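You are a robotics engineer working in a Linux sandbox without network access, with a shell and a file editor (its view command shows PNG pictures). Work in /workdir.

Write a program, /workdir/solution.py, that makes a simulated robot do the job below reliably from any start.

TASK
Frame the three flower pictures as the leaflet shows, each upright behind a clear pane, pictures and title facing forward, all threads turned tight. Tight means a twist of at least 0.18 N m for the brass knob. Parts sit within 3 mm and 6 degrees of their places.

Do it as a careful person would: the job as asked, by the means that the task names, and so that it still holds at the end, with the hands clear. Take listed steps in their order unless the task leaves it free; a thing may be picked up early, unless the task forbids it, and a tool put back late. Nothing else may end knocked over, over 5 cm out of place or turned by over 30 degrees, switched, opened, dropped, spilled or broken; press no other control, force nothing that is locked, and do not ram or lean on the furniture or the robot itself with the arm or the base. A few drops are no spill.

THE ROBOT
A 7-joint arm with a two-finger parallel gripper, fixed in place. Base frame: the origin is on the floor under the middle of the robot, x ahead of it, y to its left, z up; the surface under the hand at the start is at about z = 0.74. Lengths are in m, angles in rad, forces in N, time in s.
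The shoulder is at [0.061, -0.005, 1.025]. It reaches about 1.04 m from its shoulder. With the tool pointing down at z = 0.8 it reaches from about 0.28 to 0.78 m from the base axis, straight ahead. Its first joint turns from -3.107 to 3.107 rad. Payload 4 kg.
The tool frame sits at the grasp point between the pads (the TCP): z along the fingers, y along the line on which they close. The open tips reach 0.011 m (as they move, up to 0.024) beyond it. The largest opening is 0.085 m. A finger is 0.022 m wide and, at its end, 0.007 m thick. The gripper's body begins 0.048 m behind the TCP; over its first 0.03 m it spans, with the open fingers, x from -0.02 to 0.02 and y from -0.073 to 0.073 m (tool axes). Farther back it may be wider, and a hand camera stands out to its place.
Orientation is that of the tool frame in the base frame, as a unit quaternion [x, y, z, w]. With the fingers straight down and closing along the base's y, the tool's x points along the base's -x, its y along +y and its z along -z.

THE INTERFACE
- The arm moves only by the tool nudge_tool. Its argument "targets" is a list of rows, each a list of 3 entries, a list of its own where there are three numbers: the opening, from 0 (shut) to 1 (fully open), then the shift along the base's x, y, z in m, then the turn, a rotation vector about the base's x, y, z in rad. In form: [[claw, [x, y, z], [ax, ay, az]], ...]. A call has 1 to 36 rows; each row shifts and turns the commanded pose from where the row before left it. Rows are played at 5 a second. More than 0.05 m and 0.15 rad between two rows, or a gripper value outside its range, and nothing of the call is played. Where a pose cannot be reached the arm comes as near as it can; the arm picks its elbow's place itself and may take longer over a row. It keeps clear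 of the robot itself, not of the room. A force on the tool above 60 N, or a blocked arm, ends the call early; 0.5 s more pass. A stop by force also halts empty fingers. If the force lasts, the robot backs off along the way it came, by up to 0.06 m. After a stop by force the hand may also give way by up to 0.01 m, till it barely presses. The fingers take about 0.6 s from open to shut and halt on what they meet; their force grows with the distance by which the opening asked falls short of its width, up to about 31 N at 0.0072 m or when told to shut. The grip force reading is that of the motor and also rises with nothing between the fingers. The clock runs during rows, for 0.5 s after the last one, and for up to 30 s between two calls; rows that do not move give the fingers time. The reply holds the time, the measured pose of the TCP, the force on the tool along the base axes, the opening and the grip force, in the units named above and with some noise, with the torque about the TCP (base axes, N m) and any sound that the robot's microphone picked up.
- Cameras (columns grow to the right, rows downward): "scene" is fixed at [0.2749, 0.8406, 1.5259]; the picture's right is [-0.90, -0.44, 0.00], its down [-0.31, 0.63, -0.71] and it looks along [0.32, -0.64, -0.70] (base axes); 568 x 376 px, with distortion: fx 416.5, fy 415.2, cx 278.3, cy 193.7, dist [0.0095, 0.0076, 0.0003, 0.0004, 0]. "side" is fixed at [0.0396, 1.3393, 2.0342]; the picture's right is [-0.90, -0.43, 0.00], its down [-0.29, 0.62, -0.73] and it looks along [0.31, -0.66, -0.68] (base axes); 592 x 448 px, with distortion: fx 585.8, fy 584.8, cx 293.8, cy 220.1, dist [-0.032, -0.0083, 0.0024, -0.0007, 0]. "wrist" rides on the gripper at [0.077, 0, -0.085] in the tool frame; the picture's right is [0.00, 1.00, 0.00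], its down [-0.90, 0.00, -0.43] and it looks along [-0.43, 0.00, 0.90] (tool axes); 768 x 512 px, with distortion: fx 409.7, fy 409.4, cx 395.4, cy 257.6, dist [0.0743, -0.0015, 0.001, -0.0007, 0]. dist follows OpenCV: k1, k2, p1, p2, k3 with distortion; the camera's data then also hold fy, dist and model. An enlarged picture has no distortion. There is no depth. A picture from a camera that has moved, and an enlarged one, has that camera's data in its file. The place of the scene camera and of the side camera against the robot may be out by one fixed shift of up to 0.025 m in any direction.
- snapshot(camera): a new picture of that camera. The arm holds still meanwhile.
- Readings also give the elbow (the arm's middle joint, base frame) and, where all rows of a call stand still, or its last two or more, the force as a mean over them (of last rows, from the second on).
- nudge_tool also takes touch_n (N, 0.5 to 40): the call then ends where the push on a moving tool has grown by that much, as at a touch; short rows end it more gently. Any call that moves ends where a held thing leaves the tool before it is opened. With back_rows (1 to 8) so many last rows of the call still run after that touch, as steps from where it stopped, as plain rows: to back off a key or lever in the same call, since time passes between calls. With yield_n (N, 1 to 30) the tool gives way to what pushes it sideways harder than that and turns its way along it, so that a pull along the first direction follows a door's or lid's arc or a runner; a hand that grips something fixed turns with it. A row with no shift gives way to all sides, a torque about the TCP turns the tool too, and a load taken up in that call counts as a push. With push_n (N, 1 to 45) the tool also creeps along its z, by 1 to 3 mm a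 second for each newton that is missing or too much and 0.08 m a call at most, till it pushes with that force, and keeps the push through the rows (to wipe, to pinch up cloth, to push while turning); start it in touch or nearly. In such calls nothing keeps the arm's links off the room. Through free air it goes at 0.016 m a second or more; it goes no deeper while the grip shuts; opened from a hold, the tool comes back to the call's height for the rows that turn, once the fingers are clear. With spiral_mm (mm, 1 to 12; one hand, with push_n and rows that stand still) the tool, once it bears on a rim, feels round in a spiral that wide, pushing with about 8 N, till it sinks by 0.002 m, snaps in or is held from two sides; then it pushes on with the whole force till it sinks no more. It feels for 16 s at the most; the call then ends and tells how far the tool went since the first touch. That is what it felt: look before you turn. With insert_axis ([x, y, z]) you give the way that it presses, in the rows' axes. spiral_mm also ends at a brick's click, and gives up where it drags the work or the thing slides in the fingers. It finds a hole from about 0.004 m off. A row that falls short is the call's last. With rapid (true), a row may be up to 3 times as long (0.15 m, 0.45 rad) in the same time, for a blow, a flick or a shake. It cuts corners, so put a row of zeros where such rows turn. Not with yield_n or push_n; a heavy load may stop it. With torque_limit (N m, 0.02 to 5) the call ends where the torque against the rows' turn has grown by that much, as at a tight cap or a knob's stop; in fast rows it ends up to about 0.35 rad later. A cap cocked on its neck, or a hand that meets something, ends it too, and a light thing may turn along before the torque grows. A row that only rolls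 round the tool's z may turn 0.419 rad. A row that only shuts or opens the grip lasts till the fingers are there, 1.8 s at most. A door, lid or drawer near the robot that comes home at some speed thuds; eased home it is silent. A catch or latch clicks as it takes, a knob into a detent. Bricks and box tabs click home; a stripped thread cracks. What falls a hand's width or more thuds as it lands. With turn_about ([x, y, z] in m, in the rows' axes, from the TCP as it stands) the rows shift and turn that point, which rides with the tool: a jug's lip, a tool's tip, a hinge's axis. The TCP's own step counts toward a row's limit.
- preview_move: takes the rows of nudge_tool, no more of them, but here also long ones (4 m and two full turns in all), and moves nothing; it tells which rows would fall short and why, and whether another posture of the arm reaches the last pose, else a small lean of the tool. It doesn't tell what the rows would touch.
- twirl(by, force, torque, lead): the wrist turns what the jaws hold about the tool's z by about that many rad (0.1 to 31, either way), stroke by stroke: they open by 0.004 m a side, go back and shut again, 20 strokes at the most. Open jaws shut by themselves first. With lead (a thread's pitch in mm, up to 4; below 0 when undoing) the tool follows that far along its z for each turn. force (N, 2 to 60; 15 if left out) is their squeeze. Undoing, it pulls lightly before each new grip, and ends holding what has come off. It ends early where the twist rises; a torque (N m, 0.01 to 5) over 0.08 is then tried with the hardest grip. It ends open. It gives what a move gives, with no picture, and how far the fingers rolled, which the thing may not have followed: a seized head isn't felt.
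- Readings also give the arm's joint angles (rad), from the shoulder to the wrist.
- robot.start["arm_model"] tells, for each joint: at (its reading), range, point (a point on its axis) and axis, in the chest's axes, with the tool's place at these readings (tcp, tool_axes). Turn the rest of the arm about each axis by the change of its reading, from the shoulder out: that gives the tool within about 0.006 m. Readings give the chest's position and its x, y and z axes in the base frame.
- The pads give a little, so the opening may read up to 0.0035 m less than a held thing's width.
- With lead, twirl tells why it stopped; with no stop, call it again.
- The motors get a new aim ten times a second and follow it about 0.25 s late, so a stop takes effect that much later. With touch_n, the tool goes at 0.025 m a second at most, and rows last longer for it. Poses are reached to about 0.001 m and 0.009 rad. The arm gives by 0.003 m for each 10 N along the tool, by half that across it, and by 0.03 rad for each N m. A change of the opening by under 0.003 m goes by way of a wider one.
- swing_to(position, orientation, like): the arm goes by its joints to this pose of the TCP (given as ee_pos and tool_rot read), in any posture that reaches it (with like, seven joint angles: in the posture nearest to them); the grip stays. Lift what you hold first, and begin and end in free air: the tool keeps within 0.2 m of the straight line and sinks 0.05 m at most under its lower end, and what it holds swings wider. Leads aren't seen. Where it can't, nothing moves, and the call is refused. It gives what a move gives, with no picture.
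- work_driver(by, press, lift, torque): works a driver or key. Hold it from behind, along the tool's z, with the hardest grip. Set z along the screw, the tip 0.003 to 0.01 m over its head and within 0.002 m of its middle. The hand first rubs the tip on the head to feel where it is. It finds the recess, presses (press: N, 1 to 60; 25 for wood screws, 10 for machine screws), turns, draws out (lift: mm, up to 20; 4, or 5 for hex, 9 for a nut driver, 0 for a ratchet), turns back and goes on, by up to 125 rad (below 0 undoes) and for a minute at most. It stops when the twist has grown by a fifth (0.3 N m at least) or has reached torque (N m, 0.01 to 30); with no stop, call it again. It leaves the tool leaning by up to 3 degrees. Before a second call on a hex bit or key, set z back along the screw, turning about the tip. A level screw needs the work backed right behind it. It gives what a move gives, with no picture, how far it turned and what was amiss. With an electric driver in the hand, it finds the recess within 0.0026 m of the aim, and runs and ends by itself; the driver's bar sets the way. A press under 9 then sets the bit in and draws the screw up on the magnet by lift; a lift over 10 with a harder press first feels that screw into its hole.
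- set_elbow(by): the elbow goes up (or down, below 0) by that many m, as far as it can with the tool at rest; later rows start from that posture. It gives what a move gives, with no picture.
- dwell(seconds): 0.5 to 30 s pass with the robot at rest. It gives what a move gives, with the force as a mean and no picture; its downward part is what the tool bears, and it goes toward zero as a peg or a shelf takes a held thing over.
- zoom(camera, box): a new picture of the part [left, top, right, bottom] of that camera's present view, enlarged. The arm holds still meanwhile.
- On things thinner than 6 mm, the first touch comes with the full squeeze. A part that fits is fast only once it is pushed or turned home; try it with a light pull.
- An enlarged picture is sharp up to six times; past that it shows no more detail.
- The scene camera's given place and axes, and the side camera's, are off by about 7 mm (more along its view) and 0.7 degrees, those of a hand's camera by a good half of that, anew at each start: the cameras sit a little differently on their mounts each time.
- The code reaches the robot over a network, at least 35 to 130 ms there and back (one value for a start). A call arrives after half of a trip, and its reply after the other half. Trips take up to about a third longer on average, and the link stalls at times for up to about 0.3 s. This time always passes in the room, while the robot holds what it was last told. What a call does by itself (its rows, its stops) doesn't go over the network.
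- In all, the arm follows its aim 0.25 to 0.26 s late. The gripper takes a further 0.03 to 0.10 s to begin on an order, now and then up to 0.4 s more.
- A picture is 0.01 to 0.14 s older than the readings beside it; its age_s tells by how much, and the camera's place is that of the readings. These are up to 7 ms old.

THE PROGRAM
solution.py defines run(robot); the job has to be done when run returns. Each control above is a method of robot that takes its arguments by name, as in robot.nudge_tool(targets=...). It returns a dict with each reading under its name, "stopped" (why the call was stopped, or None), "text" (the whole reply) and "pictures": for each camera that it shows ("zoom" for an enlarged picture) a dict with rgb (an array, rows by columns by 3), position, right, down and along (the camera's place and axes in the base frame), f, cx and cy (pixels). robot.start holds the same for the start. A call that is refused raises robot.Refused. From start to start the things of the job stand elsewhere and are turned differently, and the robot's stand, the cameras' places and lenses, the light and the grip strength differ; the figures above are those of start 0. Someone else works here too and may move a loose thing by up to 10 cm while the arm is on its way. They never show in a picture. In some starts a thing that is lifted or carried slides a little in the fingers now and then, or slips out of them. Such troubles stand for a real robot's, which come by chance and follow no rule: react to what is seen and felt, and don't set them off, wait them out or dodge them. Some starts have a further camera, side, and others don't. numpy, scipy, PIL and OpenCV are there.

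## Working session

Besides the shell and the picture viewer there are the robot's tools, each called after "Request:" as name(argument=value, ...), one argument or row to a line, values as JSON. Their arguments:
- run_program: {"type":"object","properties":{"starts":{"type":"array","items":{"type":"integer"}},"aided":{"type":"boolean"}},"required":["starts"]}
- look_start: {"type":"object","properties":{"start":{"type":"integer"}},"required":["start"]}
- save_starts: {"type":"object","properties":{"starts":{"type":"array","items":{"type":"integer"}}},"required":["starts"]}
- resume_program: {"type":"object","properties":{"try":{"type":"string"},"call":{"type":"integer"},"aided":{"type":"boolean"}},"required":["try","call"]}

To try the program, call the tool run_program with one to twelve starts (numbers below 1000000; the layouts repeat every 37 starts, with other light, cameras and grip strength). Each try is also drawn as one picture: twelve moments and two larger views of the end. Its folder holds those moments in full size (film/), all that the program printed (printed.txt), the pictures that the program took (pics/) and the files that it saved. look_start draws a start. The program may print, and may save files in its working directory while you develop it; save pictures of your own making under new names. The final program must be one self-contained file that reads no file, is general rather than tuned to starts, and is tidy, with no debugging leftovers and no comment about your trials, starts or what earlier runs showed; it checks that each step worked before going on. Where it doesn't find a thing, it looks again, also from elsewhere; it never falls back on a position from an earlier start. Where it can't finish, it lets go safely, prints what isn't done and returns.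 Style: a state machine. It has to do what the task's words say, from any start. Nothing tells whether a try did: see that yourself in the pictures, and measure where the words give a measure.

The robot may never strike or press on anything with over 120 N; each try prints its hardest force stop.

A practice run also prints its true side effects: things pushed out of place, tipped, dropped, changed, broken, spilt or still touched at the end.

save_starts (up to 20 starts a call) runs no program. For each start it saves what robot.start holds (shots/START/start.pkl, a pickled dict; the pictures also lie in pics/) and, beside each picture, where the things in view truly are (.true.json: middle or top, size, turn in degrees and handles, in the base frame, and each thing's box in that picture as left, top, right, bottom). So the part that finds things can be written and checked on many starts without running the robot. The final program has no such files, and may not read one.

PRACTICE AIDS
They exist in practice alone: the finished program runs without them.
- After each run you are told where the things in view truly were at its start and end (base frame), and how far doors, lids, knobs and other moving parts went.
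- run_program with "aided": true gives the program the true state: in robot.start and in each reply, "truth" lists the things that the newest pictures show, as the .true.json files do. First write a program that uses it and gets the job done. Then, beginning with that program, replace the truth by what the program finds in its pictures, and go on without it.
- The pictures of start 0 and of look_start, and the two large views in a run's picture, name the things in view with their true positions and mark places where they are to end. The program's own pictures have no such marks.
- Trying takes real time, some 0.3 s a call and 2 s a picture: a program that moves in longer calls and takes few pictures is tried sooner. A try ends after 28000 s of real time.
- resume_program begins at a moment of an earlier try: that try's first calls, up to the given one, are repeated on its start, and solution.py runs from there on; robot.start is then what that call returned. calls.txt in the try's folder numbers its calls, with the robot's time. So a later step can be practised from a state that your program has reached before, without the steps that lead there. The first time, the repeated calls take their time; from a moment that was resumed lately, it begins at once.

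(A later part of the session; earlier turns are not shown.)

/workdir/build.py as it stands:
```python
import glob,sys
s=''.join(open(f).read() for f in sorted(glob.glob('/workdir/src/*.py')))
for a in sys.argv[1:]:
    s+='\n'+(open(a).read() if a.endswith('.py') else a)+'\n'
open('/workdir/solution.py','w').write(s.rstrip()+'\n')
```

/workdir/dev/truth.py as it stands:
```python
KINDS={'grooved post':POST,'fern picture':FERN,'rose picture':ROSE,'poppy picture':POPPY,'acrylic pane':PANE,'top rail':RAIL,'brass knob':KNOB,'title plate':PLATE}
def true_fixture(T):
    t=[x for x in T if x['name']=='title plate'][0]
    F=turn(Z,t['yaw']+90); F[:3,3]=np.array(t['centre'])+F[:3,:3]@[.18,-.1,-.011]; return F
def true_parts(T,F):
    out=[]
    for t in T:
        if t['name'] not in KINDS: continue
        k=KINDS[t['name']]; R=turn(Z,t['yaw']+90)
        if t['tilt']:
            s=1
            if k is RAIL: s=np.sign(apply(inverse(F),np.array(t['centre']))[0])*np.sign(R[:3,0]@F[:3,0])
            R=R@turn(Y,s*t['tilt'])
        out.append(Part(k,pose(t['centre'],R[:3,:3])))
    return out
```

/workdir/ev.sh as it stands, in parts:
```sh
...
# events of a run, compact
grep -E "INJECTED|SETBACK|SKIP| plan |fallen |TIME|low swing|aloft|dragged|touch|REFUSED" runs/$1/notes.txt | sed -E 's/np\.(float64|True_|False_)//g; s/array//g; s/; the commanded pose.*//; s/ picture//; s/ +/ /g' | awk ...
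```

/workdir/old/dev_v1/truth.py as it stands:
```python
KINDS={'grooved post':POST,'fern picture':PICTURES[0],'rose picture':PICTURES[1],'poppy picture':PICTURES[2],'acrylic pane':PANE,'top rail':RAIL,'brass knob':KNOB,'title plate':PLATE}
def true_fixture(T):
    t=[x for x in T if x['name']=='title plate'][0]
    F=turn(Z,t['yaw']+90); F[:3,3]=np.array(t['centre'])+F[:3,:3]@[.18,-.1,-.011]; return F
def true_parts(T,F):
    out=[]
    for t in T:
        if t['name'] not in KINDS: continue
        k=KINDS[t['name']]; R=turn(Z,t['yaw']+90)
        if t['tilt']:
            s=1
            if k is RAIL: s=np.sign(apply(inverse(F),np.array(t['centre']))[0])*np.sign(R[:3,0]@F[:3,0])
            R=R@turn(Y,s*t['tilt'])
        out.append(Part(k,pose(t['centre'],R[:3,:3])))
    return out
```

```bash
cd /workdir; for s in 19 21 23 24 9 4; do echo "== $s"; grep -E "AIM|held|lower|spiral|put |SETBACK|SOUND|plan|inspect title" runs/025_start$s/notes.txt | sed -E 's/ +/ /g' | cut -c1-170; done
```

```text
== 19
#34 t98 plan title plate [-0.18 0.1 0.011] to [-0.038 0. 0.031] tilt 60 cost 0.900 fall 0.000 0.016
#46 t129 AIM 0
#47 t129 held 1 0.925 end [-0.0 0.0 0.2 | -0 1 1] 0.070
#50 t133 lower -0.003 True [0.2 0.1 5.8] [-5. -3. 3.] [0.2, -1.0, -0.4] [-0.01, 0.05, -0.01]
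#51 t136 spiral [-0.5 -0.2 0.4] [-0. -5. -1.] [0.2, 0.5, 0.6] [0.01, 0.0, -0.02] stopped in row 2: it sank and bears again, or is held from two sides; the commanded pose 
#52 t137 lower -0.003 True [-0.2 0. 0.4] [-0. -5. -1.] [-0.6, 0.9, 1.1] [-0.01, 0.03, 0.0]
#55 t140 put 0.986 [0.3 -0.2 0.9 | 0 0 -0] foot 0.778 [0.8 -0.3 0.0 | 0 -0 1] 0.001
#63 t160 inspect title plate 0.932 [0.3 -0.3 0.8 | 0 0 0]
== 21
#32 t87 plan title plate [-0.18 0.1 0.011] to [-0.038 0. 0.031] tilt 60 cost 0.900 fall 0.000 0.016
#46 t126 AIM 0
#47 t126 held 1 0.910 end [0.5 -0.0 1.1 | -0 -13 -0] 0.070
#52 t132 lower -0.003 True [-0. -0.6 6.2] [-2. 1. -2.] [-0.2, -0.2, 0.9] [0.05, 0.02, 0.03]
#53 t137 spiral [-2.6 1. 0.2] [ 4. -11. -3.] [-0.4, -1.5, 1.7] [0.02, 0.0, -0.02] stopped in row 2: it sank and bears again, or is held from two sides; the commanded pose
#54 t138 lower -0.003 True [ 0.1 -0.2 0.3] [ 4. -8. -1.] [-0.3, -0.3, 1.2] [0.03, -0.01, -0.02]
#57 t140 put 0.980 [0.1 0.8 0.2 | 0 0 -3] foot 0.782 [0.3 -0.1 0.0 | 0 0 -1] 0.000
#63 t149 inspect title plate 0.942 [0.1 0.6 -0.2 | -0 0 2]
== 23
#51 t170 plan title plate [-0.18 0.1 0.011] to [-0.038 0. 0.031] tilt 35 cost 2.181 fall 0.000 0.016
#63 t213 AIM 0
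#64 t213 held 1 0.501 end [-0.5 -0.0 0.3 | 0 6 1] 0.070
#66 t214 held 2 0.487 end [-0.4 -0.0 0.4 | -0 4 0] 0.070
#66 t214 held? 0.843 [-2.4 -0.0 1.3 | 0 93 1]
#69 t223 lower -0.003 True [ 0.6 -0.7 6.1] [ 1. -2. 4.] [0.4, -0.4, -0.1] [-0.04, -0.01, -0.01]
#70 t227 spiral [-1.2 0.4 0.1] [ -1. -6. -11.] [0.7, -0.1, 0.8] [-0.02, -0.02, 0.01] stopped in row 2: it sank and bears again, or is held from two sides; the commanded p
#71 t229 lower -0.003 True [0. 0.4 0.1] [-2. -6. -1.] [-0.8, -0.3, 0.2] [-0.02, -0.02, -0.01]
#74 t231 put 0.970 [-0.1 0.5 -0.9 | -0 -0 6] foot 0.758 [-0.2 0.4 0.0 | -0 0 -1] 0.001
#80 t242 inspect title plate 1.000 [-0.2 0.3 -0.6 | -0 -0 3]
== 24
#28 t73 plan title plate [-0.18 0.1 0.011] to [-0.038 0. 0.031] tilt 35 cost 2.188 fall 0.000 0.016
#40 t108 AIM 0
#41 t108 held 1 0.554 end [0.1 -0.0 -0.7 | 0 2 1] 0.070
#43 t110 held 2 0.503 end [0.1 0.0 -0.7 | 0 2 0] 0.070
#43 t110 held? 0.922 [-1.8 0.0 -2.4 | 0 82 1]
#48 t120 lower -0.003 True [0.6 0.3 6.3] [ 3. -5. 4.] [-0.2, 0.7, 1.1] [-0.02, 0.03, 0.03]
#49 t124 spiral [-1.2 -0.8 -0. ] [-2. -5. -7.] [-0.1, 0.2, 0.1] [0.0, 0.06, 0.0] stopped in row 2: it sank and bears again, or is held from two sides; the commanded pose 
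#50 t126 lower -0.003 True [ 0.4 0.1 -0. ] [-2. -6. -7.] [1.3, 0.0, 0.8] [0.01, -0.01, 0.03]
#53 t128 put 0.959 [0.4 -0.5 0.5 | 0 0 -8] foot 0.804 [0.1 0.1 0.0 | -0 0 -1] 0.000
#59 t139 inspect title plate 0.973 [-0.1 -0.4 0.8 | 0 -0 -3]
== 9
#37 t117 plan title plate [-0.18 0.1 0.011] to [-0.038 0. 0.031] tilt 60 cost 0.900 fall 0.000 0.016
#51 t157 AIM 0
#52 t157 held 1 0.998 end [0.2 -0.0 0.6 | -0 -2 1] 0.070
#55 t161 lower -0.003 True [-0.4 -0.2 5.4] [-6. 7. 3.] [-1.6, -0.1, -1.4] [-0.01, 0.05, -0.04]
#56 t165 spiral [-1. 0.9 0.3] [ 2. -16. -4.] [-0.3, -0.3, -0.2] [-0.02, -0.01, -0.04] stopped in row 2: it sank and bears again, or is held from two sides; the commanded 
#57 t166 lower -0.003 True [ 0.2 -0.1 0.3] [ 2. -6. -4.] [-0.5, -0.7, 0.6] [0.03, 0.01, 0.04]
#60 t169 put 0.979 [0.3 0.7 1.7 | 0 0 -3] foot 0.874 [1.0 -0.1 -0.0 | 0 0 1] 0.001
#66 t178 inspect title plate 0.962 [0.2 0.8 0.7 | -1 0 3]
== 4
#35 t109 plan title plate [-0.18 0.1 0.011] to [-0.038 0. 0.031] tilt 60 cost 0.900 fall 0.000 0.016
#47 t132 AIM 0
#48 t132 held 1 0.947 end [-0.5 0.1 0.8 | 0 15 -0] 0.070
#51 t136 lower -0.003 True [-0.1 0.8 5.5] [-2. -4. 4.] [-0.3, -0.1, -0.8] [-0.01, 0.01, 0.0]
#52 t153 spiral [-0.5 -0.9 -0.4] [ 2. -9. 1.] [0.1, 0.4, 4.5] [0.11, -0.04, 0.01] None
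#53 t154 lower -0.003 False [-0. -0.1 -0.4] [ 2. -11. 4.] [0.7, 1.1, 7.6] [-0.11, -0.09, 0.06]
#56 t157 put 0.965 [-0.1 -0.7 0.4 | -0 0 2] foot 0.813 [0.4 -0.1 0.0 | 0 -0 -2] 0.001
#62 t166 inspect title plate 0.946 [0.2 -0.6 -0.5 | -0 0 3]
```

```bash
cd /workdir && python build.py dev/truth.py dev/harness.py LIMIT=2400 dev/run2.py
```

```text
(no output)
```

Request:
run_program(
  starts=[26,27,28,29,30,31,32,33],
)

```text
start 26: the program ran to its end; ended at 1309 s after 706 calls; force stops 0; side effects: none; picture: runs/026_start26/film.png
truly, at the start (base frame, m): grooved post middle [0.512, 0.02, 0.766], turned -90.0 degrees; grooved post middle [0.512, -0.035, 0.766], turned -90.0 degrees; grooved post middle [0.512, -0.09, 0.766], turned -90.0 degrees; grooved post middle [0.512, -0.145, 0.766], turned -90.0 degrees; fern picture middle [0.595, 0.565, 0.808], turned -90.0 degrees; acrylic pane middle [0.625, -0.065, 0.808], turned -90.0 degrees; rose picture middle [0.485, 0.495, 0.808], turned -90.0 degrees; acrylic pane middle [0.68, -0.065, 0.808], turned -90.0 degrees; poppy picture middle [0.705, 0.485, 0.808], turned -90.0 degrees; acrylic pane middle [0.735, -0.065, 0.808], turned -90.0 degrees; top rail middle [0.56, 0.225, 0.759], turned -90.0 degrees; title plate middle [0.485, 0.325, 0.763], turned -90.0 degrees; brass knob middle [0.418, 0.031, 0.755], turned 64.0 degrees; brass knob middle [0.748, 0.164, 0.767], turned -4.0 degrees; framing board middle [0.605, 0.225, 0.753], turned -90.0 degrees; frame foot middle [0.657, 0.225, 0.831], turned -90.0 degrees
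truly, at the end (base frame, m): grooved post middle [0.666, 0.274, 0.829], turned -93.0 degrees; grooved post middle [0.665, 0.178, 0.829], turned -91.0 degrees; grooved post middle [0.665, 0.082, 0.829], turned -91.0 degrees; grooved post middle [0.667, 0.37, 0.829], turned -91.0 degrees; fern picture middle [0.673, 0.322, 0.828], turned -91.0 degrees; acrylic pane middle [0.659, 0.226, 0.828], turned -90.0 degrees; rose picture middle [0.672, 0.226, 0.828], turned -90.0 degrees; acrylic pane middle [0.66, 0.322, 0.828], turned -91.0 degrees; poppy picture middle [0.671, 0.13, 0.828], turned -90.0 degrees; acrylic pane middle [0.659, 0.13, 0.828], turned -90.0 degrees; top rail middle [0.665, 0.227, 0.893], turned -91.0 degrees; title plate middle [0.628, 0.226, 0.783], turned -90.0 degrees; brass knob middle [0.667, 0.37, 0.915], turned 15.0 degrees; brass knob middle [0.664, 0.082, 0.915], turned -55.0 degrees; frame foot middle [0.658, 0.226, 0.831], turned -91.0 degrees; framing board middle [0.605, 0.225, 0.753], turned -90.0 degrees
The frame is built.

start 27: the program ran to its end; ended at 1242 s after 707 calls; force stops 0; side effects: none; picture: runs/026_start27/film.png
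truly, at the start (base frame, m): grooved post middle [0.412, 0.02, 0.766], turned -90.0 degrees; grooved post middle [0.412, -0.035, 0.766], turned -90.0 degrees; grooved post middle [0.412, -0.09, 0.766], turned -90.0 degrees; grooved post middle [0.412, -0.145, 0.766], turned -90.0 degrees; fern picture middle [0.495, 0.565, 0.808], turned -90.0 degrees; acrylic pane middle [0.525, -0.065, 0.808], turned -90.0 degrees; rose picture middle [0.385, 0.495, 0.808], turned -90.0 degrees; acrylic pane middle [0.58, -0.065, 0.808], turned -90.0 degrees; poppy picture middle [0.605, 0.485, 0.808], turned -90.0 degrees; acrylic pane middle [0.635, -0.065, 0.808], turned -90.0 degrees; top rail middle [0.46, 0.225, 0.759], turned -90.0 degrees; title plate middle [0.385, 0.325, 0.763], turned -90.0 degrees; brass knob middle [0.339, 0.207, 0.767], turned 58.0 degrees; brass knob middle [0.532, -0.176, 0.767], turned 104.0 degrees; frame foot middle [0.557, 0.225, 0.831], turned -90.0 degrees; framing board middle [0.505, 0.225, 0.753], turned -90.0 degrees
truly, at the end (base frame, m): grooved post middle [0.565, 0.274, 0.829], turned -92.0 degrees; grooved post middle [0.565, 0.178, 0.829], turned 90.0 degrees; grooved post middle [0.565, 0.081, 0.829], turned 89.0 degrees; grooved post middle [0.565, 0.369, 0.829], turned -89.0 degrees; fern picture middle [0.572, 0.322, 0.828], turned -90.0 degrees; acrylic pane middle [0.559, 0.13, 0.828], turned -90.0 degrees; rose picture middle [0.572, 0.226, 0.828], turned -90.0 degrees; acrylic pane middle [0.558, 0.226, 0.828], turned -90.0 degrees; poppy picture middle [0.572, 0.13, 0.828], turned -90.0 degrees; acrylic pane middle [0.559, 0.322, 0.828], turned -90.0 degrees; top rail middle [0.565, 0.226, 0.893], turned -90.0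 degrees; title plate middle [0.527, 0.225, 0.783], turned -90.0 degrees; brass knob middle [0.565, 0.369, 0.915], turned -26.0 degrees; brass knob middle [0.565, 0.081, 0.915], turned -7.0 degrees; frame foot middle [0.557, 0.225, 0.831], turned -90.0 degrees; framing board middle [0.505, 0.225, 0.753], turned -90.0 degrees
The frame is built.

start 28: the program ran to its end; ended at 1680 s after 855 calls; force stops 0; side effects: none; picture: runs/026_start28/film.png
truly, at the start (base frame, m): grooved post middle [0.412, 0.02, 0.766], turned -90.0 degrees; grooved post middle [0.412, -0.035, 0.766], turned -90.0 degrees; grooved post middle [0.412, -0.09, 0.766], turned -90.0 degrees; grooved post middle [0.412, -0.145, 0.766], turned -90.0 degrees; fern picture middle [0.495, 0.565, 0.808], turned -90.0 degrees; acrylic pane middle [0.525, -0.065, 0.808], turned -90.0 degrees; rose picture middle [0.385, 0.495, 0.808], turned -90.0 degrees; acrylic pane middle [0.58, -0.065, 0.808], turned -90.0 degrees; poppy picture middle [0.605, 0.485, 0.808], turned -90.0 degrees; acrylic pane middle [0.635, -0.065, 0.808], turned -90.0 degrees; top rail middle [0.46, 0.225, 0.759], turned -90.0 degrees; title plate middle [0.385, 0.325, 0.763], turned -90.0 degrees; brass knob middle [0.417, 0.42, 0.767], turned 108.0 degrees; brass knob middle [0.719, 0.05, 0.755], turned -146.0 degrees; frame foot middle [0.557, 0.225, 0.831], turned -90.0 degrees; framing board middle [0.505, 0.225, 0.753], turned -90.0 degrees
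truly, at the end (base frame, m): grooved post middle [0.566, 0.273, 0.829], turned -90.0 degrees; grooved post middle [0.565, 0.081, 0.829], turned -90.0 degrees; grooved post middle [0.565, 0.178, 0.829], turned 90.0 degrees; grooved post middle [0.566, 0.37, 0.829], turned -90.0 degrees; fern picture middle [0.573, 0.322, 0.828], turned -90.0 degrees; acrylic pane middle [0.559, 0.225, 0.828], turned -90.0 degrees; rose picture middle [0.572, 0.225, 0.828], turned -90.0 degrees; acrylic pane middle [0.56, 0.322, 0.828], turned -90.0 degrees; poppy picture middle [0.572, 0.129, 0.828], turned -90.0 degrees; acrylic pane middle [0.558, 0.129, 0.828], turned -90.0 degrees; top rail middle [0.566, 0.225, 0.893], turned -90.0 degrees; title plate middle [0.527, 0.226, 0.783], turned -90.0 degrees; brass knob middle [0.566, 0.369, 0.915], turned 62.0 degrees; brass knob middle [0.565, 0.081, 0.915], turned 168.0 degrees; frame foot middle [0.557, 0.225, 0.831], turned -90.0 degrees; framing board middle [0.505, 0.225, 0.753], turned -90.0 degrees
The frame is built.

start 29: the program ran to its end; ended at 1100 s after 602 calls; force stops 0; side effects: none; picture: runs/026_start29/film.png
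truly, at the start (base frame, m): grooved post middle [0.412, 0.02, 0.766], turned -90.0 degrees; grooved post middle [0.412, -0.035, 0.766], turned -90.0 degrees; grooved post middle [0.412, -0.09, 0.766], turned -90.0 degrees; grooved post middle [0.412, -0.145, 0.766], turned -90.0 degrees; fern picture middle [0.495, 0.565, 0.808], turned -90.0 degrees; acrylic pane middle [0.525, -0.065, 0.808], turned -90.0 degrees; rose picture middle [0.385, 0.495, 0.808], turned -90.0 degrees; acrylic pane middle [0.58, -0.065, 0.808], turned -90.0 degrees; poppy picture middle [0.605, 0.485, 0.808], turned -90.0 degrees; acrylic pane middle [0.635, -0.065, 0.808], turned -90.0 degrees; top rail middle [0.46, 0.225, 0.759], turned -90.0 degrees; title plate middle [0.385, 0.325, 0.763], turned -90.0 degrees; brass knob middle [0.654, 0.321, 0.767], turned 71.0 degrees; brass knob middle [0.479, 0.456, 0.767], turned 68.0 degrees; framing board middle [0.505, 0.225, 0.753], turned -90.0 degrees; frame foot middle [0.557, 0.225, 0.831], turned -90.0 degrees
truly, at the end (base frame, m): grooved post middle [0.565, 0.273, 0.829], turned -89.0 degrees; grooved post middle [0.565, 0.177, 0.829], turned 90.0 degrees; grooved post middle [0.565, 0.081, 0.829], turned 88.0 degrees; grooved post middle [0.565, 0.369, 0.829], turned -88.0 degrees; fern picture middle [0.571, 0.321, 0.828], turned -90.0 degrees; acrylic pane middle [0.559, 0.129, 0.828], turned -90.0 degrees; rose picture middle [0.571, 0.225, 0.828], turned -90.0 degrees; acrylic pane middle [0.558, 0.321, 0.828], turned -90.0 degrees; poppy picture middle [0.572, 0.13, 0.828], turned -90.0 degrees; acrylic pane middle [0.558, 0.225, 0.828], turned -90.0 degrees; top rail middle [0.565, 0.225, 0.893], turned -90.0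 degrees; title plate middle [0.527, 0.225, 0.783], turned -90.0 degrees; brass knob middle [0.564, 0.081, 0.915], turned 23.0 degrees; brass knob middle [0.565, 0.369, 0.915], turned 22.0 degrees; frame foot middle [0.557, 0.225, 0.831], turned -90.0 degrees; framing board middle [0.505, 0.225, 0.753], turned -90.0 degrees
The frame is built.

start 30: the program ran to its end; ended at 1743 s after 853 calls; force stops 0; side effects: none; picture: runs/026_start30/film.png
truly, at the start (base frame, m): grooved post middle [0.412, 0.07, 0.766], turned -90.0 degrees; grooved post middle [0.412, 0.015, 0.766], turned -90.0 degrees; grooved post middle [0.412, -0.04, 0.766], turned -90.0 degrees; grooved post middle [0.412, -0.095, 0.766], turned -90.0 degrees; fern picture middle [0.495, 0.615, 0.808], turned -90.0 degrees; acrylic pane middle [0.525, -0.015, 0.808], turned -90.0 degrees; rose picture middle [0.385, 0.545, 0.808], turned -90.0 degrees; acrylic pane middle [0.58, -0.015, 0.808], turned -90.0 degrees; poppy picture middle [0.605, 0.535, 0.808], turned -90.0 degrees; acrylic pane middle [0.635, -0.015, 0.808], turned -90.0 degrees; top rail middle [0.46, 0.275, 0.759], turned -90.0 degrees; title plate middle [0.385, 0.375, 0.763], turned -90.0 degrees; brass knob middle [0.317, 0.325, 0.755], turned 146.0 degrees; brass knob middle [0.314, 0.397, 0.755], turned -61.0 degrees; frame foot middle [0.557, 0.275, 0.831], turned -90.0 degrees; framing board middle [0.505, 0.275, 0.753], turned -90.0 degrees
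truly, at the end (base frame, m): grooved post middle [0.566, 0.419, 0.829], turned -88.0 degrees; grooved post middle [0.564, 0.131, 0.829], turned 90.0 degrees; grooved post middle [0.565, 0.324, 0.829], turned -89.0 degrees; grooved post middle [0.565, 0.227, 0.829], turned -90.0 degrees; fern picture middle [0.572, 0.372, 0.828], turned -91.0 degrees; acrylic pane middle [0.559, 0.372, 0.828], turned -91.0 degrees; rose picture middle [0.572, 0.276, 0.828], turned -90.0 degrees; acrylic pane middle [0.558, 0.179, 0.828], turned -90.0 degrees; poppy picture middle [0.571, 0.178, 0.828], turned -90.0 degrees; acrylic pane middle [0.559, 0.276, 0.828], turned -90.0 degrees; top rail middle [0.565, 0.276, 0.893], turned -90.0 degrees; title plate middle [0.527, 0.276, 0.783], turned -90.0 degrees; brass knob middle [0.566, 0.419, 0.915], turned 96.0 degrees; brass knob middle [0.564, 0.131, 0.915], turned -164.0 degrees; framing board middle [0.505, 0.275, 0.753], turned -90.0 degrees; frame foot middle [0.557, 0.275, 0.831], turned -90.0 degrees
Stopped: the title plate is not where it was. Not done: title plate

start 31: the program ran to its end; ended at 1236 s after 689 calls; force stops 0; side effects: none; picture: runs/026_start31/film.png
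truly, at the start (base frame, m): grooved post middle [0.412, 0.02, 0.766], turned -90.0 degrees; grooved post middle [0.412, -0.035, 0.766], turned -90.0 degrees; grooved post middle [0.412, -0.09, 0.766], turned -90.0 degrees; grooved post middle [0.412, -0.145, 0.766], turned -90.0 degrees; fern picture middle [0.495, 0.565, 0.808], turned -90.0 degrees; acrylic pane middle [0.525, -0.065, 0.808], turned -90.0 degrees; rose picture middle [0.385, 0.495, 0.808], turned -90.0 degrees; acrylic pane middle [0.58, -0.065, 0.808], turned -90.0 degrees; poppy picture middle [0.605, 0.485, 0.808], turned -90.0 degrees; acrylic pane middle [0.635, -0.065, 0.808], turned -90.0 degrees; top rail middle [0.46, 0.225, 0.759], turned -90.0 degrees; title plate middle [0.385, 0.325, 0.763], turned -90.0 degrees; brass knob middle [0.324, 0.022, 0.755], turned -28.0 degrees; brass knob middle [0.579, 0.013, 0.767], turned 145.0 degrees; frame foot middle [0.557, 0.225, 0.831], turned -90.0 degrees; framing board middle [0.505, 0.225, 0.753], turned -90.0 degrees
truly, at the end (base frame, m): grooved post middle [0.565, 0.272, 0.829], turned -89.0 degrees; grooved post middle [0.565, 0.08, 0.829], turned -91.0 degrees; grooved post middle [0.565, 0.176, 0.829], turned 90.0 degrees; grooved post middle [0.565, 0.369, 0.829], turned -90.0 degrees; fern picture middle [0.571, 0.321, 0.828], turned -90.0 degrees; acrylic pane middle [0.559, 0.225, 0.828], turned -90.0 degrees; rose picture middle [0.571, 0.224, 0.828], turned -90.0 degrees; acrylic pane middle [0.558, 0.321, 0.828], turned -90.0 degrees; poppy picture middle [0.571, 0.128, 0.828], turned -90.0 degrees; acrylic pane middle [0.558, 0.128, 0.828], turned -90.0 degrees; top rail middle [0.565, 0.224, 0.893], turned -90.0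 degrees; title plate middle [0.527, 0.224, 0.783], turned -90.0 degrees; brass knob middle [0.564, 0.08, 0.915], turned 15.0 degrees; brass knob middle [0.565, 0.368, 0.915], turned 126.0 degrees; frame foot middle [0.557, 0.224, 0.831], turned -90.0 degrees; framing board middle [0.505, 0.225, 0.753], turned -90.0 degrees
The frame is built.

start 32: the program ran to its end; ended at 1547 s after 757 calls; force stops 0; side effects: none; picture: runs/026_start32/film.png
truly, at the start (base frame, m): grooved post middle [0.512, -0.03, 0.766], turned -90.0 degrees; grooved post middle [0.512, -0.085, 0.766], turned -90.0 degrees; grooved post middle [0.512, -0.14, 0.766], turned -90.0 degrees; grooved post middle [0.512, -0.195, 0.766], turned -90.0 degrees; fern picture middle [0.595, 0.515, 0.808], turned -90.0 degrees; acrylic pane middle [0.625, -0.115, 0.808], turned -90.0 degrees; rose picture middle [0.485, 0.445, 0.808], turned -90.0 degrees; acrylic pane middle [0.68, -0.115, 0.808], turned -90.0 degrees; poppy picture middle [0.705, 0.435, 0.808], turned -90.0 degrees; acrylic pane middle [0.735, -0.115, 0.808], turned -90.0 degrees; top rail middle [0.56, 0.175, 0.759], turned -90.0 degrees; title plate middle [0.485, 0.275, 0.763], turned -90.0 degrees; brass knob middle [0.415, -0.157, 0.755], turned -6.0 degrees; brass knob middle [0.412, -0.273, 0.755], turned 154.0 degrees; framing board middle [0.605, 0.175, 0.753], turned -90.0 degrees; frame foot middle [0.657, 0.175, 0.831], turned -90.0 degrees
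truly, at the end (base frame, m): grooved post middle [0.665, 0.32, 0.829], turned -90.0 degrees; grooved post middle [0.665, 0.128, 0.829], turned -91.0 degrees; grooved post middle [0.665, 0.224, 0.829], turned 89.0 degrees; grooved post middle [0.665, 0.032, 0.829], turned 88.0 degrees; fern picture middle [0.672, 0.272, 0.828], turned -90.0 degrees; acrylic pane middle [0.658, 0.272, 0.828], turned -90.0 degrees; rose picture middle [0.672, 0.176, 0.828], turned -90.0 degrees; acrylic pane middle [0.659, 0.176, 0.828], turned -90.0 degrees; poppy picture middle [0.672, 0.079, 0.828], turned -90.0 degrees; acrylic pane middle [0.659, 0.081, 0.828], turned -90.0 degrees; top rail middle [0.665, 0.175, 0.893], turned -90.0 degrees; title plate middle [0.627, 0.175, 0.783], turned -90.0 degrees; brass knob middle [0.665, 0.32, 0.915], turned -54.0 degrees; brass knob middle [0.665, 0.032, 0.915], turned -102.0 degrees; frame foot middle [0.657, 0.176, 0.831], turned -90.0 degrees; framing board middle [0.605, 0.175, 0.753], turned -90.0 degrees
The frame is built, but the fern picture is not seen in its place.

start 33: the program ran to its end; ended at 1332 s after 715 calls; force stops 0; side effects: none; picture: runs/026_start33/film.png
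truly, at the start (base frame, m): grooved post middle [0.512, -0.03, 0.766], turned -90.0 degrees; grooved post middle [0.512, -0.085, 0.766], turned -90.0 degrees; grooved post middle [0.512, -0.14, 0.766], turned -90.0 degrees; grooved post middle [0.512, -0.195, 0.766], turned -90.0 degrees; fern picture middle [0.595, 0.515, 0.808], turned -90.0 degrees; acrylic pane middle [0.625, -0.115, 0.808], turned -90.0 degrees; rose picture middle [0.485, 0.445, 0.808], turned -90.0 degrees; acrylic pane middle [0.68, -0.115, 0.808], turned -90.0 degrees; poppy picture middle [0.705, 0.435, 0.808], turned -90.0 degrees; acrylic pane middle [0.735, -0.115, 0.808], turned -90.0 degrees; top rail middle [0.56, 0.175, 0.759], turned -90.0 degrees; title plate middle [0.485, 0.275, 0.763], turned -90.0 degrees; brass knob middle [0.418, 0.279, 0.755], turned -118.0 degrees; brass knob middle [0.618, 0.384, 0.767], turned -24.0 degrees; framing board middle [0.605, 0.175, 0.753], turned -90.0 degrees; frame foot middle [0.657, 0.175, 0.831], turned -90.0 degrees
truly, at the end (base frame, m): grooved post middle [0.662, 0.32, 0.829], turned -90.0 degrees; grooved post middle [0.665, 0.032, 0.829], turned -91.0 degrees; grooved post middle [0.664, 0.129, 0.829], turned -90.0 degrees; grooved post middle [0.663, 0.225, 0.829], turned 89.0 degrees; fern picture middle [0.669, 0.273, 0.828], turned -89.0 degrees; acrylic pane middle [0.656, 0.176, 0.828], turned -89.0 degrees; rose picture middle [0.669, 0.177, 0.828], turned -89.0 degrees; acrylic pane middle [0.656, 0.272, 0.828], turned -89.0 degrees; poppy picture middle [0.671, 0.08, 0.828], turned -89.0 degrees; acrylic pane middle [0.657, 0.081, 0.828], turned -89.0 degrees; top rail middle [0.664, 0.176, 0.893], turned -90.0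 degrees; title plate middle [0.625, 0.176, 0.783], turned -89.0 degrees; brass knob middle [0.664, 0.032, 0.915], turned 132.0 degrees; brass knob middle [0.662, 0.32, 0.915], turned 18.0 degrees; frame foot middle [0.655, 0.176, 0.831], turned -90.0 degrees; framing board middle [0.605, 0.175, 0.753], turned -90.0 degrees
The frame is built.
```

```bash
cd /workdir; for s in 26 27 28 29 30 31 32 33; do echo "== $s"; grep -E "SETBACK|SOUND|DRAG|check foot|try_again|TIME" runs/026_start$s/notes.txt | sed -E 's/ +/ /g; s/real .*//' | cut -c1-120 | head -14; done
```

```text
== 26
#59 t193 SETBACK in approach the post is not where it was
#243 t554 == try_again 
#261 t587 check foot 0.747 [0.1 0.2 0.0 | 0 0 -2]
#536 t1039 check foot 0.667 [0.8 0.6 -0.0 | 0 0 -11]
== 27
#359 t707 check foot 0.726 [0.4 -0.2 0.0 | -0 0 -1]
== 28
#74 t196 check foot 0.787 [0.0 0.0 0.0 | 0 0 -0]
#202 t425 == try_again 
#215 t446 SETBACK in verify the post is not where it was put
#222 t462 check foot 0.835 [0.0 0.4 0.0 | -0 -0 0]
#242 t510 SETBACK in grasp the fingers missed the post
#553 t1064 SETBACK in approach the knob is not where it was
#597 t1187 SETBACK in approach the knob is not where it was
#635 t1276 SETBACK in choose there is no way to take the knob
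#695 t1418 SETBACK in verify the knob is not where it was put
== 29
#127 t287 == try_again 
#147 t323 check foot 0.814 [-0.1 -0.2 0.0 | -0 0 -0]
#205 t428 == try_again 
#210 t438 == try_again 
#229 t468 check foot 0.803 [0.2 -0.2 0.0 | -0 0 -1]
#296 t593 SETBACK in approach the pane is not where it was
== 30
#254 t556 SETBACK in approach the pane is not where it was
#278 t596 SETBACK in approach the pane is not where it was
#656 t1171 SETBACK in inspect the title plate is not in its slot
#680 t1238 SETBACK in approach the title plate is not where it was
#684 t1246 SETBACK in approach the title plate is not where it was
#708 t1319 SETBACK in approach the title plate is not where it was
#714 t1340 SETBACK in approach the title plate is not where it was
#738 t1415 SETBACK in approach the title plate is not where it was
#742 t1423 SETBACK in approach the title plate is not where it was
#746 t1431 SETBACK in approach the title plate is not where it was
#752 t1459 SETBACK in approach the title plate is not where it was
#784 t1542 SETBACK in grasp the fingers missed the title plate
#809 t1610 SETBACK in approach the title plate is not where it was
#813 t1619 SETBACK in approach the title plate is not where it was
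== 31
#391 t739 == try_again 
#543 t979 check foot 0.752 [0.5 -0.4 -0.0 | -0 0 -5]
== 32
#72 t192 SETBACK in grasp the fingers missed the post
#164 t378 SETBACK in grasp the fingers missed the post
#466 t928 SETBACK in approach the knob is not where it was
#509 t1045 SETBACK in approach the knob is not where it was
#592 t1266 SETBACK in verify the knob is not where it was put
== 33
#57 t175 SETBACK in verify the post is not where it was put
#170 t381 SETBACK in verify the post is not where it was put
#219 t490 check foot 0.790 [-0.6 0.2 0.0 | 0 0 3]
#269 t582 SETBACK in approach the poppy picture is not where it was
#289 t611 == try_again 
#297 t624 == try_again 
#305 t636 == try_again 
#312 t647 == try_again 
#320 t659 == try_again 
#321 t660 SETBACK in try_again the poppy picture does not go in
#340 t692 check foot 0.803 [0.2 0.2 -0.0 | -0 -0 -1]
#483 t924 == try_again 
#485 t926 SETBACK in try_again the knob is stuck
#493 t943 check foot 0.727 [-0.7 0.2 0.0 | 0 0 4]
```

```bash
cd /workdir && grep -n "plan title" runs/026_start30/notes.txt | head -3; awk '/plan title/{f=1} f' runs/026_start30/notes.txt | sed -E 's/ +/ /g; s/real .*//' | cut -c1-170 | head -60; grep inspect runs/026_start32/notes.txt | cut -c1-100
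```

```text
306:#629 t1122 plan title plate [-0.18   0.1    0.011] to [-0.038  0.     0.031] tilt 55 cost 0.900 fall 0.000 0.016
328:#675 t1220 plan title plate [-0.18   0.1    0.011] to [-0.038  0.     0.031] tilt 55 cost 0.900 fall 0.000 0.016
338:#681 t1242 plan title plate [-0.181  0.101  0.011] to [-0.038  0.     0.031] tilt 70 cost 1.463 fall 0.000 0.016
#629 t1122 plan title plate [-0.18 0.1 0.011] to [-0.038 0. 0.031] tilt 55 cost 0.900 fall 0.000 0.016
#634 t1140 seen 0.816 [0.3 0.2 0.0 | -0 0 0]
#638 t1146 at grasp False [-0.0 0.8 0.4 | -1 -1 0] [0.2, -1.0, 0.0]
#640 t1149 gripped 0.070 28.100 [0.3 0.8 0.1 | -1 -1 0] [0.6, -0.2, -0.2]
#641 t1151 == carry 
#644 t1154 held 1 0.957 end [-0.1 -0.0 0.9 | -0 9 -0] 0.070
#646 t1157 over [-0. 0.5 10.4] [-3. 0. 5.] [0.0, 0.0, 0.1] [-0.03, -0.02, 0.03]
#646 t1157 == work_in 
#647 t1159 lower -0.003 False [ 0.1 0.2 -0.3] [ 2. -2. 5.] [-0.3, -1.1, 2.6] [0.07, -0.01, 0.01]
#650 t1162 put 0.892 [0.2 0.1 1.6 | 0 0 -1] foot 0.555 [0.5 -0.3 -0.0 | -0 -0 -5] 0.001
#650 t1162 == choose 
#650 t1162 == inspect 
#656 t1171 inspect title plate 0.878 [0.5 0.3 3.4 | -1 1 7]
#656 t1171 SETBACK in inspect the title plate is not in its slot
#656 t1171 == recover 
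#656 t1171 == choose 
#656 t1171 == search 
#656 t1171 not found: title plate
#675 t1220 == search 
#675 t1220 standing title plate [(0.71, 2)]
#675 t1220 fronts []
#675 t1220 == choose 
#675 t1220 plan title plate [-0.18 0.1 0.011] to [-0.038 0. 0.031] tilt 55 cost 0.900 fall 0.000 0.016
#680 t1238 other? 0.125 0.205 [-0.5 0.2 -0.1 | 0 70 -0]
#680 t1238 seen 0.125 [-0.3 0.7 -0.0 | -0 -0 0]
#680 t1238 SETBACK in approach the title plate is not where it was
#680 t1238 == recover 
#681 t1242 == choose 
#681 t1242 == search 
#681 t1242 standing title plate [(0.59, 2)]
#681 t1242 fronts []
#681 t1242 == choose 
#681 t1242 plan title plate [-0.181 0.101 0.011] to [-0.038 0. 0.031] tilt 70 cost 1.463 fall 0.000 0.016
#684 t1246 other? 0.172 0.202 [0.2 1.3 0.1 | -0 -35 0]
#684 t1246 seen 0.172 [-1.7 -1.2 -0.1 | 0 -1 -0]
#684 t1246 SETBACK in approach the title plate is not where it was
#684 t1246 == recover 
#685 t1251 == choose 
#685 t1251 == search 
#685 t1251 standing title plate [(0.35, 0)]
#685 t1251 fronts []
#685 t1251 placed? title plate 0.770 [0.1 0.1 -0.0 | -0 -0 4]
#685 t1251 not found: title plate
#705 t1312 == search 
#705 t1312 standing title plate [(0.76, 0)]
#705 t1312 fronts []
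#705 t1312 == choose 
#705 t1312 plan title plate [-0.18 0.1 0.011] to [-0.038 0. 0.031] tilt 35 cost 2.150 fall 0.000 0.016
#708 t1319 other? 0.164 0.188 [-2.1 -0.6 -0.0 | 0 -70 0]
#708 t1319 seen 0.164 [0.6 0.1 0.0 | -0 0 0]
#708 t1319 SETBACK in approach the title plate is not where it was
#708 t1319 == recover 
#709 t1322 == choose 
#709 t1322 == search 
#709 t1322 standing title plate [(0.59, 2)]
#709 t1322 fronts []
#709 t1322 == choose 
#709 t1322 plan title plate [-0.182 0.1 0.011] to [-0.038 0. 0.031] tilt 65 cost 2.239 fall 0.000 0.016
#714 t1340 other? 0.171 0.281 [-2.2 1.2 -0.2 | 0 -70 -0]
#714 t1340 seen 0.171 [0.0 -0.6 0.0 | -0 0 0]
#749 t1528 == inspect real 2832 cpu 232 mem 265
#757 t1546 inspect title plate 0.914 [0.2 0.0 0.2 | 0 0 -3]
#757 t1546 inspect poppy picture 0.950
#757 t1546 inspect rose picture 0.932
#757 t1546 inspect fern picture 0.000
#757 t1546 inspect pane 1.000 [-0.1 -0.0 1.4 | 0 1 1]
#757 t1546 inspect pane 1.000 [0.1 0.0 1.3 | 0 -1 0]
#757 t1546 inspect pane 1.000 [-0.1 -0.0 1.8 | -0 0 3]
#757 t1546 inspect top rail 0.792 [0.3 -0.4 0.1 | -0 -1 2]
#757 t1546 inspect post 0.702 [0.5 0.8 0.1 | 0 -0 -7]
#757 t1546 inspect post 0.697 [0.1 0.2 0.9 | 1 -2 -15]
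#757 t1546 inspect knob 0.810 [0.2 -0.2 -0.0 | 0 1 -0]
#757 t1546 inspect post 0.726 [0.9 0.8 -0.5 | 0 0 -15]
#757 t1546 inspect post 0.824 [0.8 1.0 -0.9 | -0 1 -10]
#757 t1546 inspect knob 0.619 [-0.1 0.2 -0.7 | 0 0 0]
```

```bash
cd /workdir && cat show.sh; sed -n 1,400p runs/026_start33/notes.txt | awk '{n=substr($1,2)+0; if((n>=35&&n<=100)||(n>=150&&n<=222)) print}' | sed -E 's/ +/ /g; s/real .*//' | grep -v "== choose\|== carry\|== recover\|fronts \[\]" | cut -c1-150
```

```text
#!/bin/bash
awk -v a=${2:-0} -v b=${3:-99999} '{n=substr($1,2)+0} n>=a && n<=b' runs/$1/notes.txt | grep -E "SETBACK|INJECTED|SKIP|plan |fallen|front |put |LIMIT|placed|seen " | sed -E 's/array//g; s/  +/ /g; s/\[ /[/g; s/ \]/]/g; s/ foot .*//; s/ fall .*//; s/ picture//g; s/(fallen [a-z ]+\[\([^)]*\)[^)]*\)).*/\1/; s/ t[0-9]+ / /' | awk '{k=$0; sub(/^#[0-9]+ /,"",k); s=substr(k,1,28); c[s]++; if (c[s]<=3 || s ~ /INJ|SKIP|plan/) print}' | cut -c1-${4:-150}
#36 t118 == search 
#36 t118 standing pane [(0.57, 0), (0.89, 0), (0.97, 0), (0.52, 0)]
#36 t118 fronts [(0.97, 'rose'), (0.23, 'rose'), (0.18, 'rose'), (0.13, 'rose')]
#36 t118 found post 0.700 [-0.154 -0.206 0.014]
#36 t118 found post 0.770 [-0.154 -0.37 0.014]
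#36 t118 found knob 0.700 [-0.247 0.105 0.003]
#36 t118 plan post [-0.154 -0.206 0.014] to [-0. 0.144 0.077] tilt 70 cost 0.400 fall 0.000 0.016
#39 t143 other? 0.600 0.600 [0.0 0.0 0.0 | 0 0 -0]
#39 t143 seen 0.600 [-2.2 0.4 0.0 | 0 -0 -4]
#43 t149 at grasp False [0.2 -0.1 0.0 | -4 -3 0] [-0.3, 0.2, -0.6]
#45 t152 gripped 0.022 33.900 [0.2 0.0 0.2 | -4 -3 0] [-0.8, -0.6, -0.3]
#49 t160 held 1 0.864 end [-1.1 0.1 0.1 | 1 7 -0] 0.022
#51 t162 over [ 0.1 -0.5 142.8] [-4. 1. 9.] [0.0, 0.3, -0.5] [0.02, 0.02, -0.02]
#52 t164 lower 0.130 False [ 1.7 -0.8 129.9] [-4. -7. 7.] [1.2, -1.2, 0.3] [-0.07, -0.27, -0.03]
#53 t170 lower 0.007 False [ 0.6 -0.2 9.4] [-3. -9. 8.] [5.0, -0.2, 1.8] [-0.04, -0.19, 0.0]
#54 t173 lower -0.003 True [ 0.4 -0.1 -0.5] [-1. -4. -1.] [3.8, 0.5, 0.0] [0.0, -0.12, 0.0]
#57 t175 put 0.469 [0.2 0.2 0.2 | -0 0 2] foot 0.727 [0.5 -0.1 0.0 | 0 0 0] 0.001
#57 t175 SETBACK in verify the post is not where it was put
#58 t176 == search 
#58 t176 not found: post
#64 t189 == search 
#64 t189 placed? post 0.760 [-1.3 0.3 0.3 | -1 2 -19]
#64 t189 plan post [-0.154 -0.37 0.014] to [0. 0.048 0.077] tilt 65 cost 0.822 fall 0.000 0.016
#68 t204 seen 0.853 [1.9 -0.6 -0.0 | -0 0 -3]
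#72 t210 at grasp False [0.2 -0.6 0.7 | 4 1 6] [-0.3, 0.7, 0.0]
#74 t212 gripped 0.022 34.100 [0.1 -0.6 0.5 | 4 1 6] [0.5, 0.0, 0.1]
#79 t224 held 1 0.914 end [-1.1 -0.4 -0.0 | -4 3 0] 0.022
#81 t226 over [ 0.5 0.5 75.6] [-3. -1. -2.] [0.7, 0.2, -0.9] [-0.03, 0.0, -0.02]
#82 t228 lower 0.062 False [ 0.5 0.1 62.7] [-3. -8. -2.] [2.4, -0.2, 0.7] [-0.01, -0.15, 0.02]
#83 t231 lower 0.007 False [0.4 0.1 6.6] [-2. -1. -4.] [1.6, 0.0, -0.6] [0.0, -0.05, -0.03]
#84 t234 lower -0.003 True [ 0.9 -0.4 -0.2] [-0. -7. -3.] [-0.3, -0.1, 0.3] [-0.01, 0.0, -0.01]
#87 t236 put 0.816 [0.2 -0.5 -0.5 | -0 -1 5] foot 0.779 [-0.1 -0.2 0.0 | 0 0 3] 0.001
#87 t236 plan post [-0.152 -0.316 0.014] to [-0.085 -0.379 0.057] tilt 90 cost 1.500 fall 0.000 0.016
#90 t251 seen 0.840 [-2.7 0.7 0.0 | 0 -0 -6]
#94 t257 at grasp False [-0.2 0.4 -0.3 | -2 -4 -4] [0.0, -0.3, -0.5]
#96 t259 gripped 0.022 31.300 [-0.2 0.2 -0.4 | -2 -2 -4] [0.3, -0.3, 0.0]
#159 t366 low swing True 11 [-0.956 1.183 0. 2.072 1.222 -1.604 0.106] [-0.955 1.18 0.009 2.07 1.227 -1.606 0.098]
#162 t368 held 1 0.697 end [-2.6 -0.0 -2.4 | -0 21 -0] 0.022
#164 t370 held 2 0.729 end [-2.5 -0.0 -2.4 | -0 21 -0] 0.022
#164 t370 held? 0.786 [-13.3 0.1 -1.4 | 0 118 -0]
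#166 t377 over [-0.5 -0.6 4.5] [ 2. -3. -5.] [0.2, 0.5, 0.1] [0.02, -0.03, -0.03]
#167 t378 lower -0.003 True [ 0.5 -1.4 1.8] [-2. -3. -6.] [-0.2, 0.2, -0.3] [0.01, 0.02, 0.02]
#170 t381 put 0.547 [-0.2 0.4 3.0 | 0 -3 -21] foot 0.691 [-0.9 0.7 0.0 | 0 0 5] 0.002
#170 t381 SETBACK in verify the post is not where it was put
#171 t385 == search 
#171 t385 not found: post
#180 t410 == search 
#180 t410 weak post 0.380 [-0.081 -0.37 0.057]
#180 t410 weak post 0.520 [-0.056 -0.413 0.014]
#180 t410 weak post 0.430 [-0.054 -0.408 0.013]
#180 t410 not found: post
#186 t428 == search 
#186 t428 weak post 0.590 [-0.081 -0.378 0.057]
#186 t428 not found: post
#192 t440 == search 
#192 t440 found post 0.830 [-0.078 -0.379 0.057]
#192 t440 plan post [-0.078 -0.379 0.057] to [ 0. -0.144 0.077] tilt 15 cost 0.200 fall 0.000 0.016
#195 t448 seen 0.937 [-0.2 0.2 -0.0 | 0 -0 5]
#199 t454 at grasp False [-0.4 0.0 -0.3 | 2 6 3] [0.1, -0.7, -0.5]
#201 t456 gripped 0.022 34.600 [-0.4 0.0 -0.1 | 2 6 3] [-0.1, 0.0, 0.7]
#205 t463 held 1 0.892 end [-0.8 -0.3 -0.9 | -3 -5 -0] 0.022
#207 t465 over [ 0.6 0. 143.2] [-0. 2. -3.] [-0.8, 0.8, 0.2] [0.0, -0.02, 0.01]
#208 t467 lower 0.130 False [ -1. 0.7 130.3] [-0. 2. -3.] [1.9, 0.6, -1.5] [-0.04, 0.05, -0.03]
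#209 t473 lower 0.007 False [-0.3 -0.2 8. ] [-2. 2. -3.] [1.0, -1.9, -0.7] [-0.05, -0.01, -0.04]
#210 t475 lower -0.003 True [-0.4 -0.1 -0.2] [-2. 2. -3.] [0.1, -1.8, -0.9] [-0.04, -0.06, 0.0]
#213 t478 put 0.982 [-0.4 -0.8 1.2 | 4 1 0] foot 0.714 [-0.8 -0.8 0.0 | 0 0 4] 0.002
#213 t478 == check_foot 
#219 t490 check foot 0.790 [-0.6 0.2 0.0 | 0 0 3]
#219 t490 plan fern picture [-0.07 0.34 0.056] to [0.006 0.096 0.076] tilt 60 cost 0.384 fall 0.048 0.016
```

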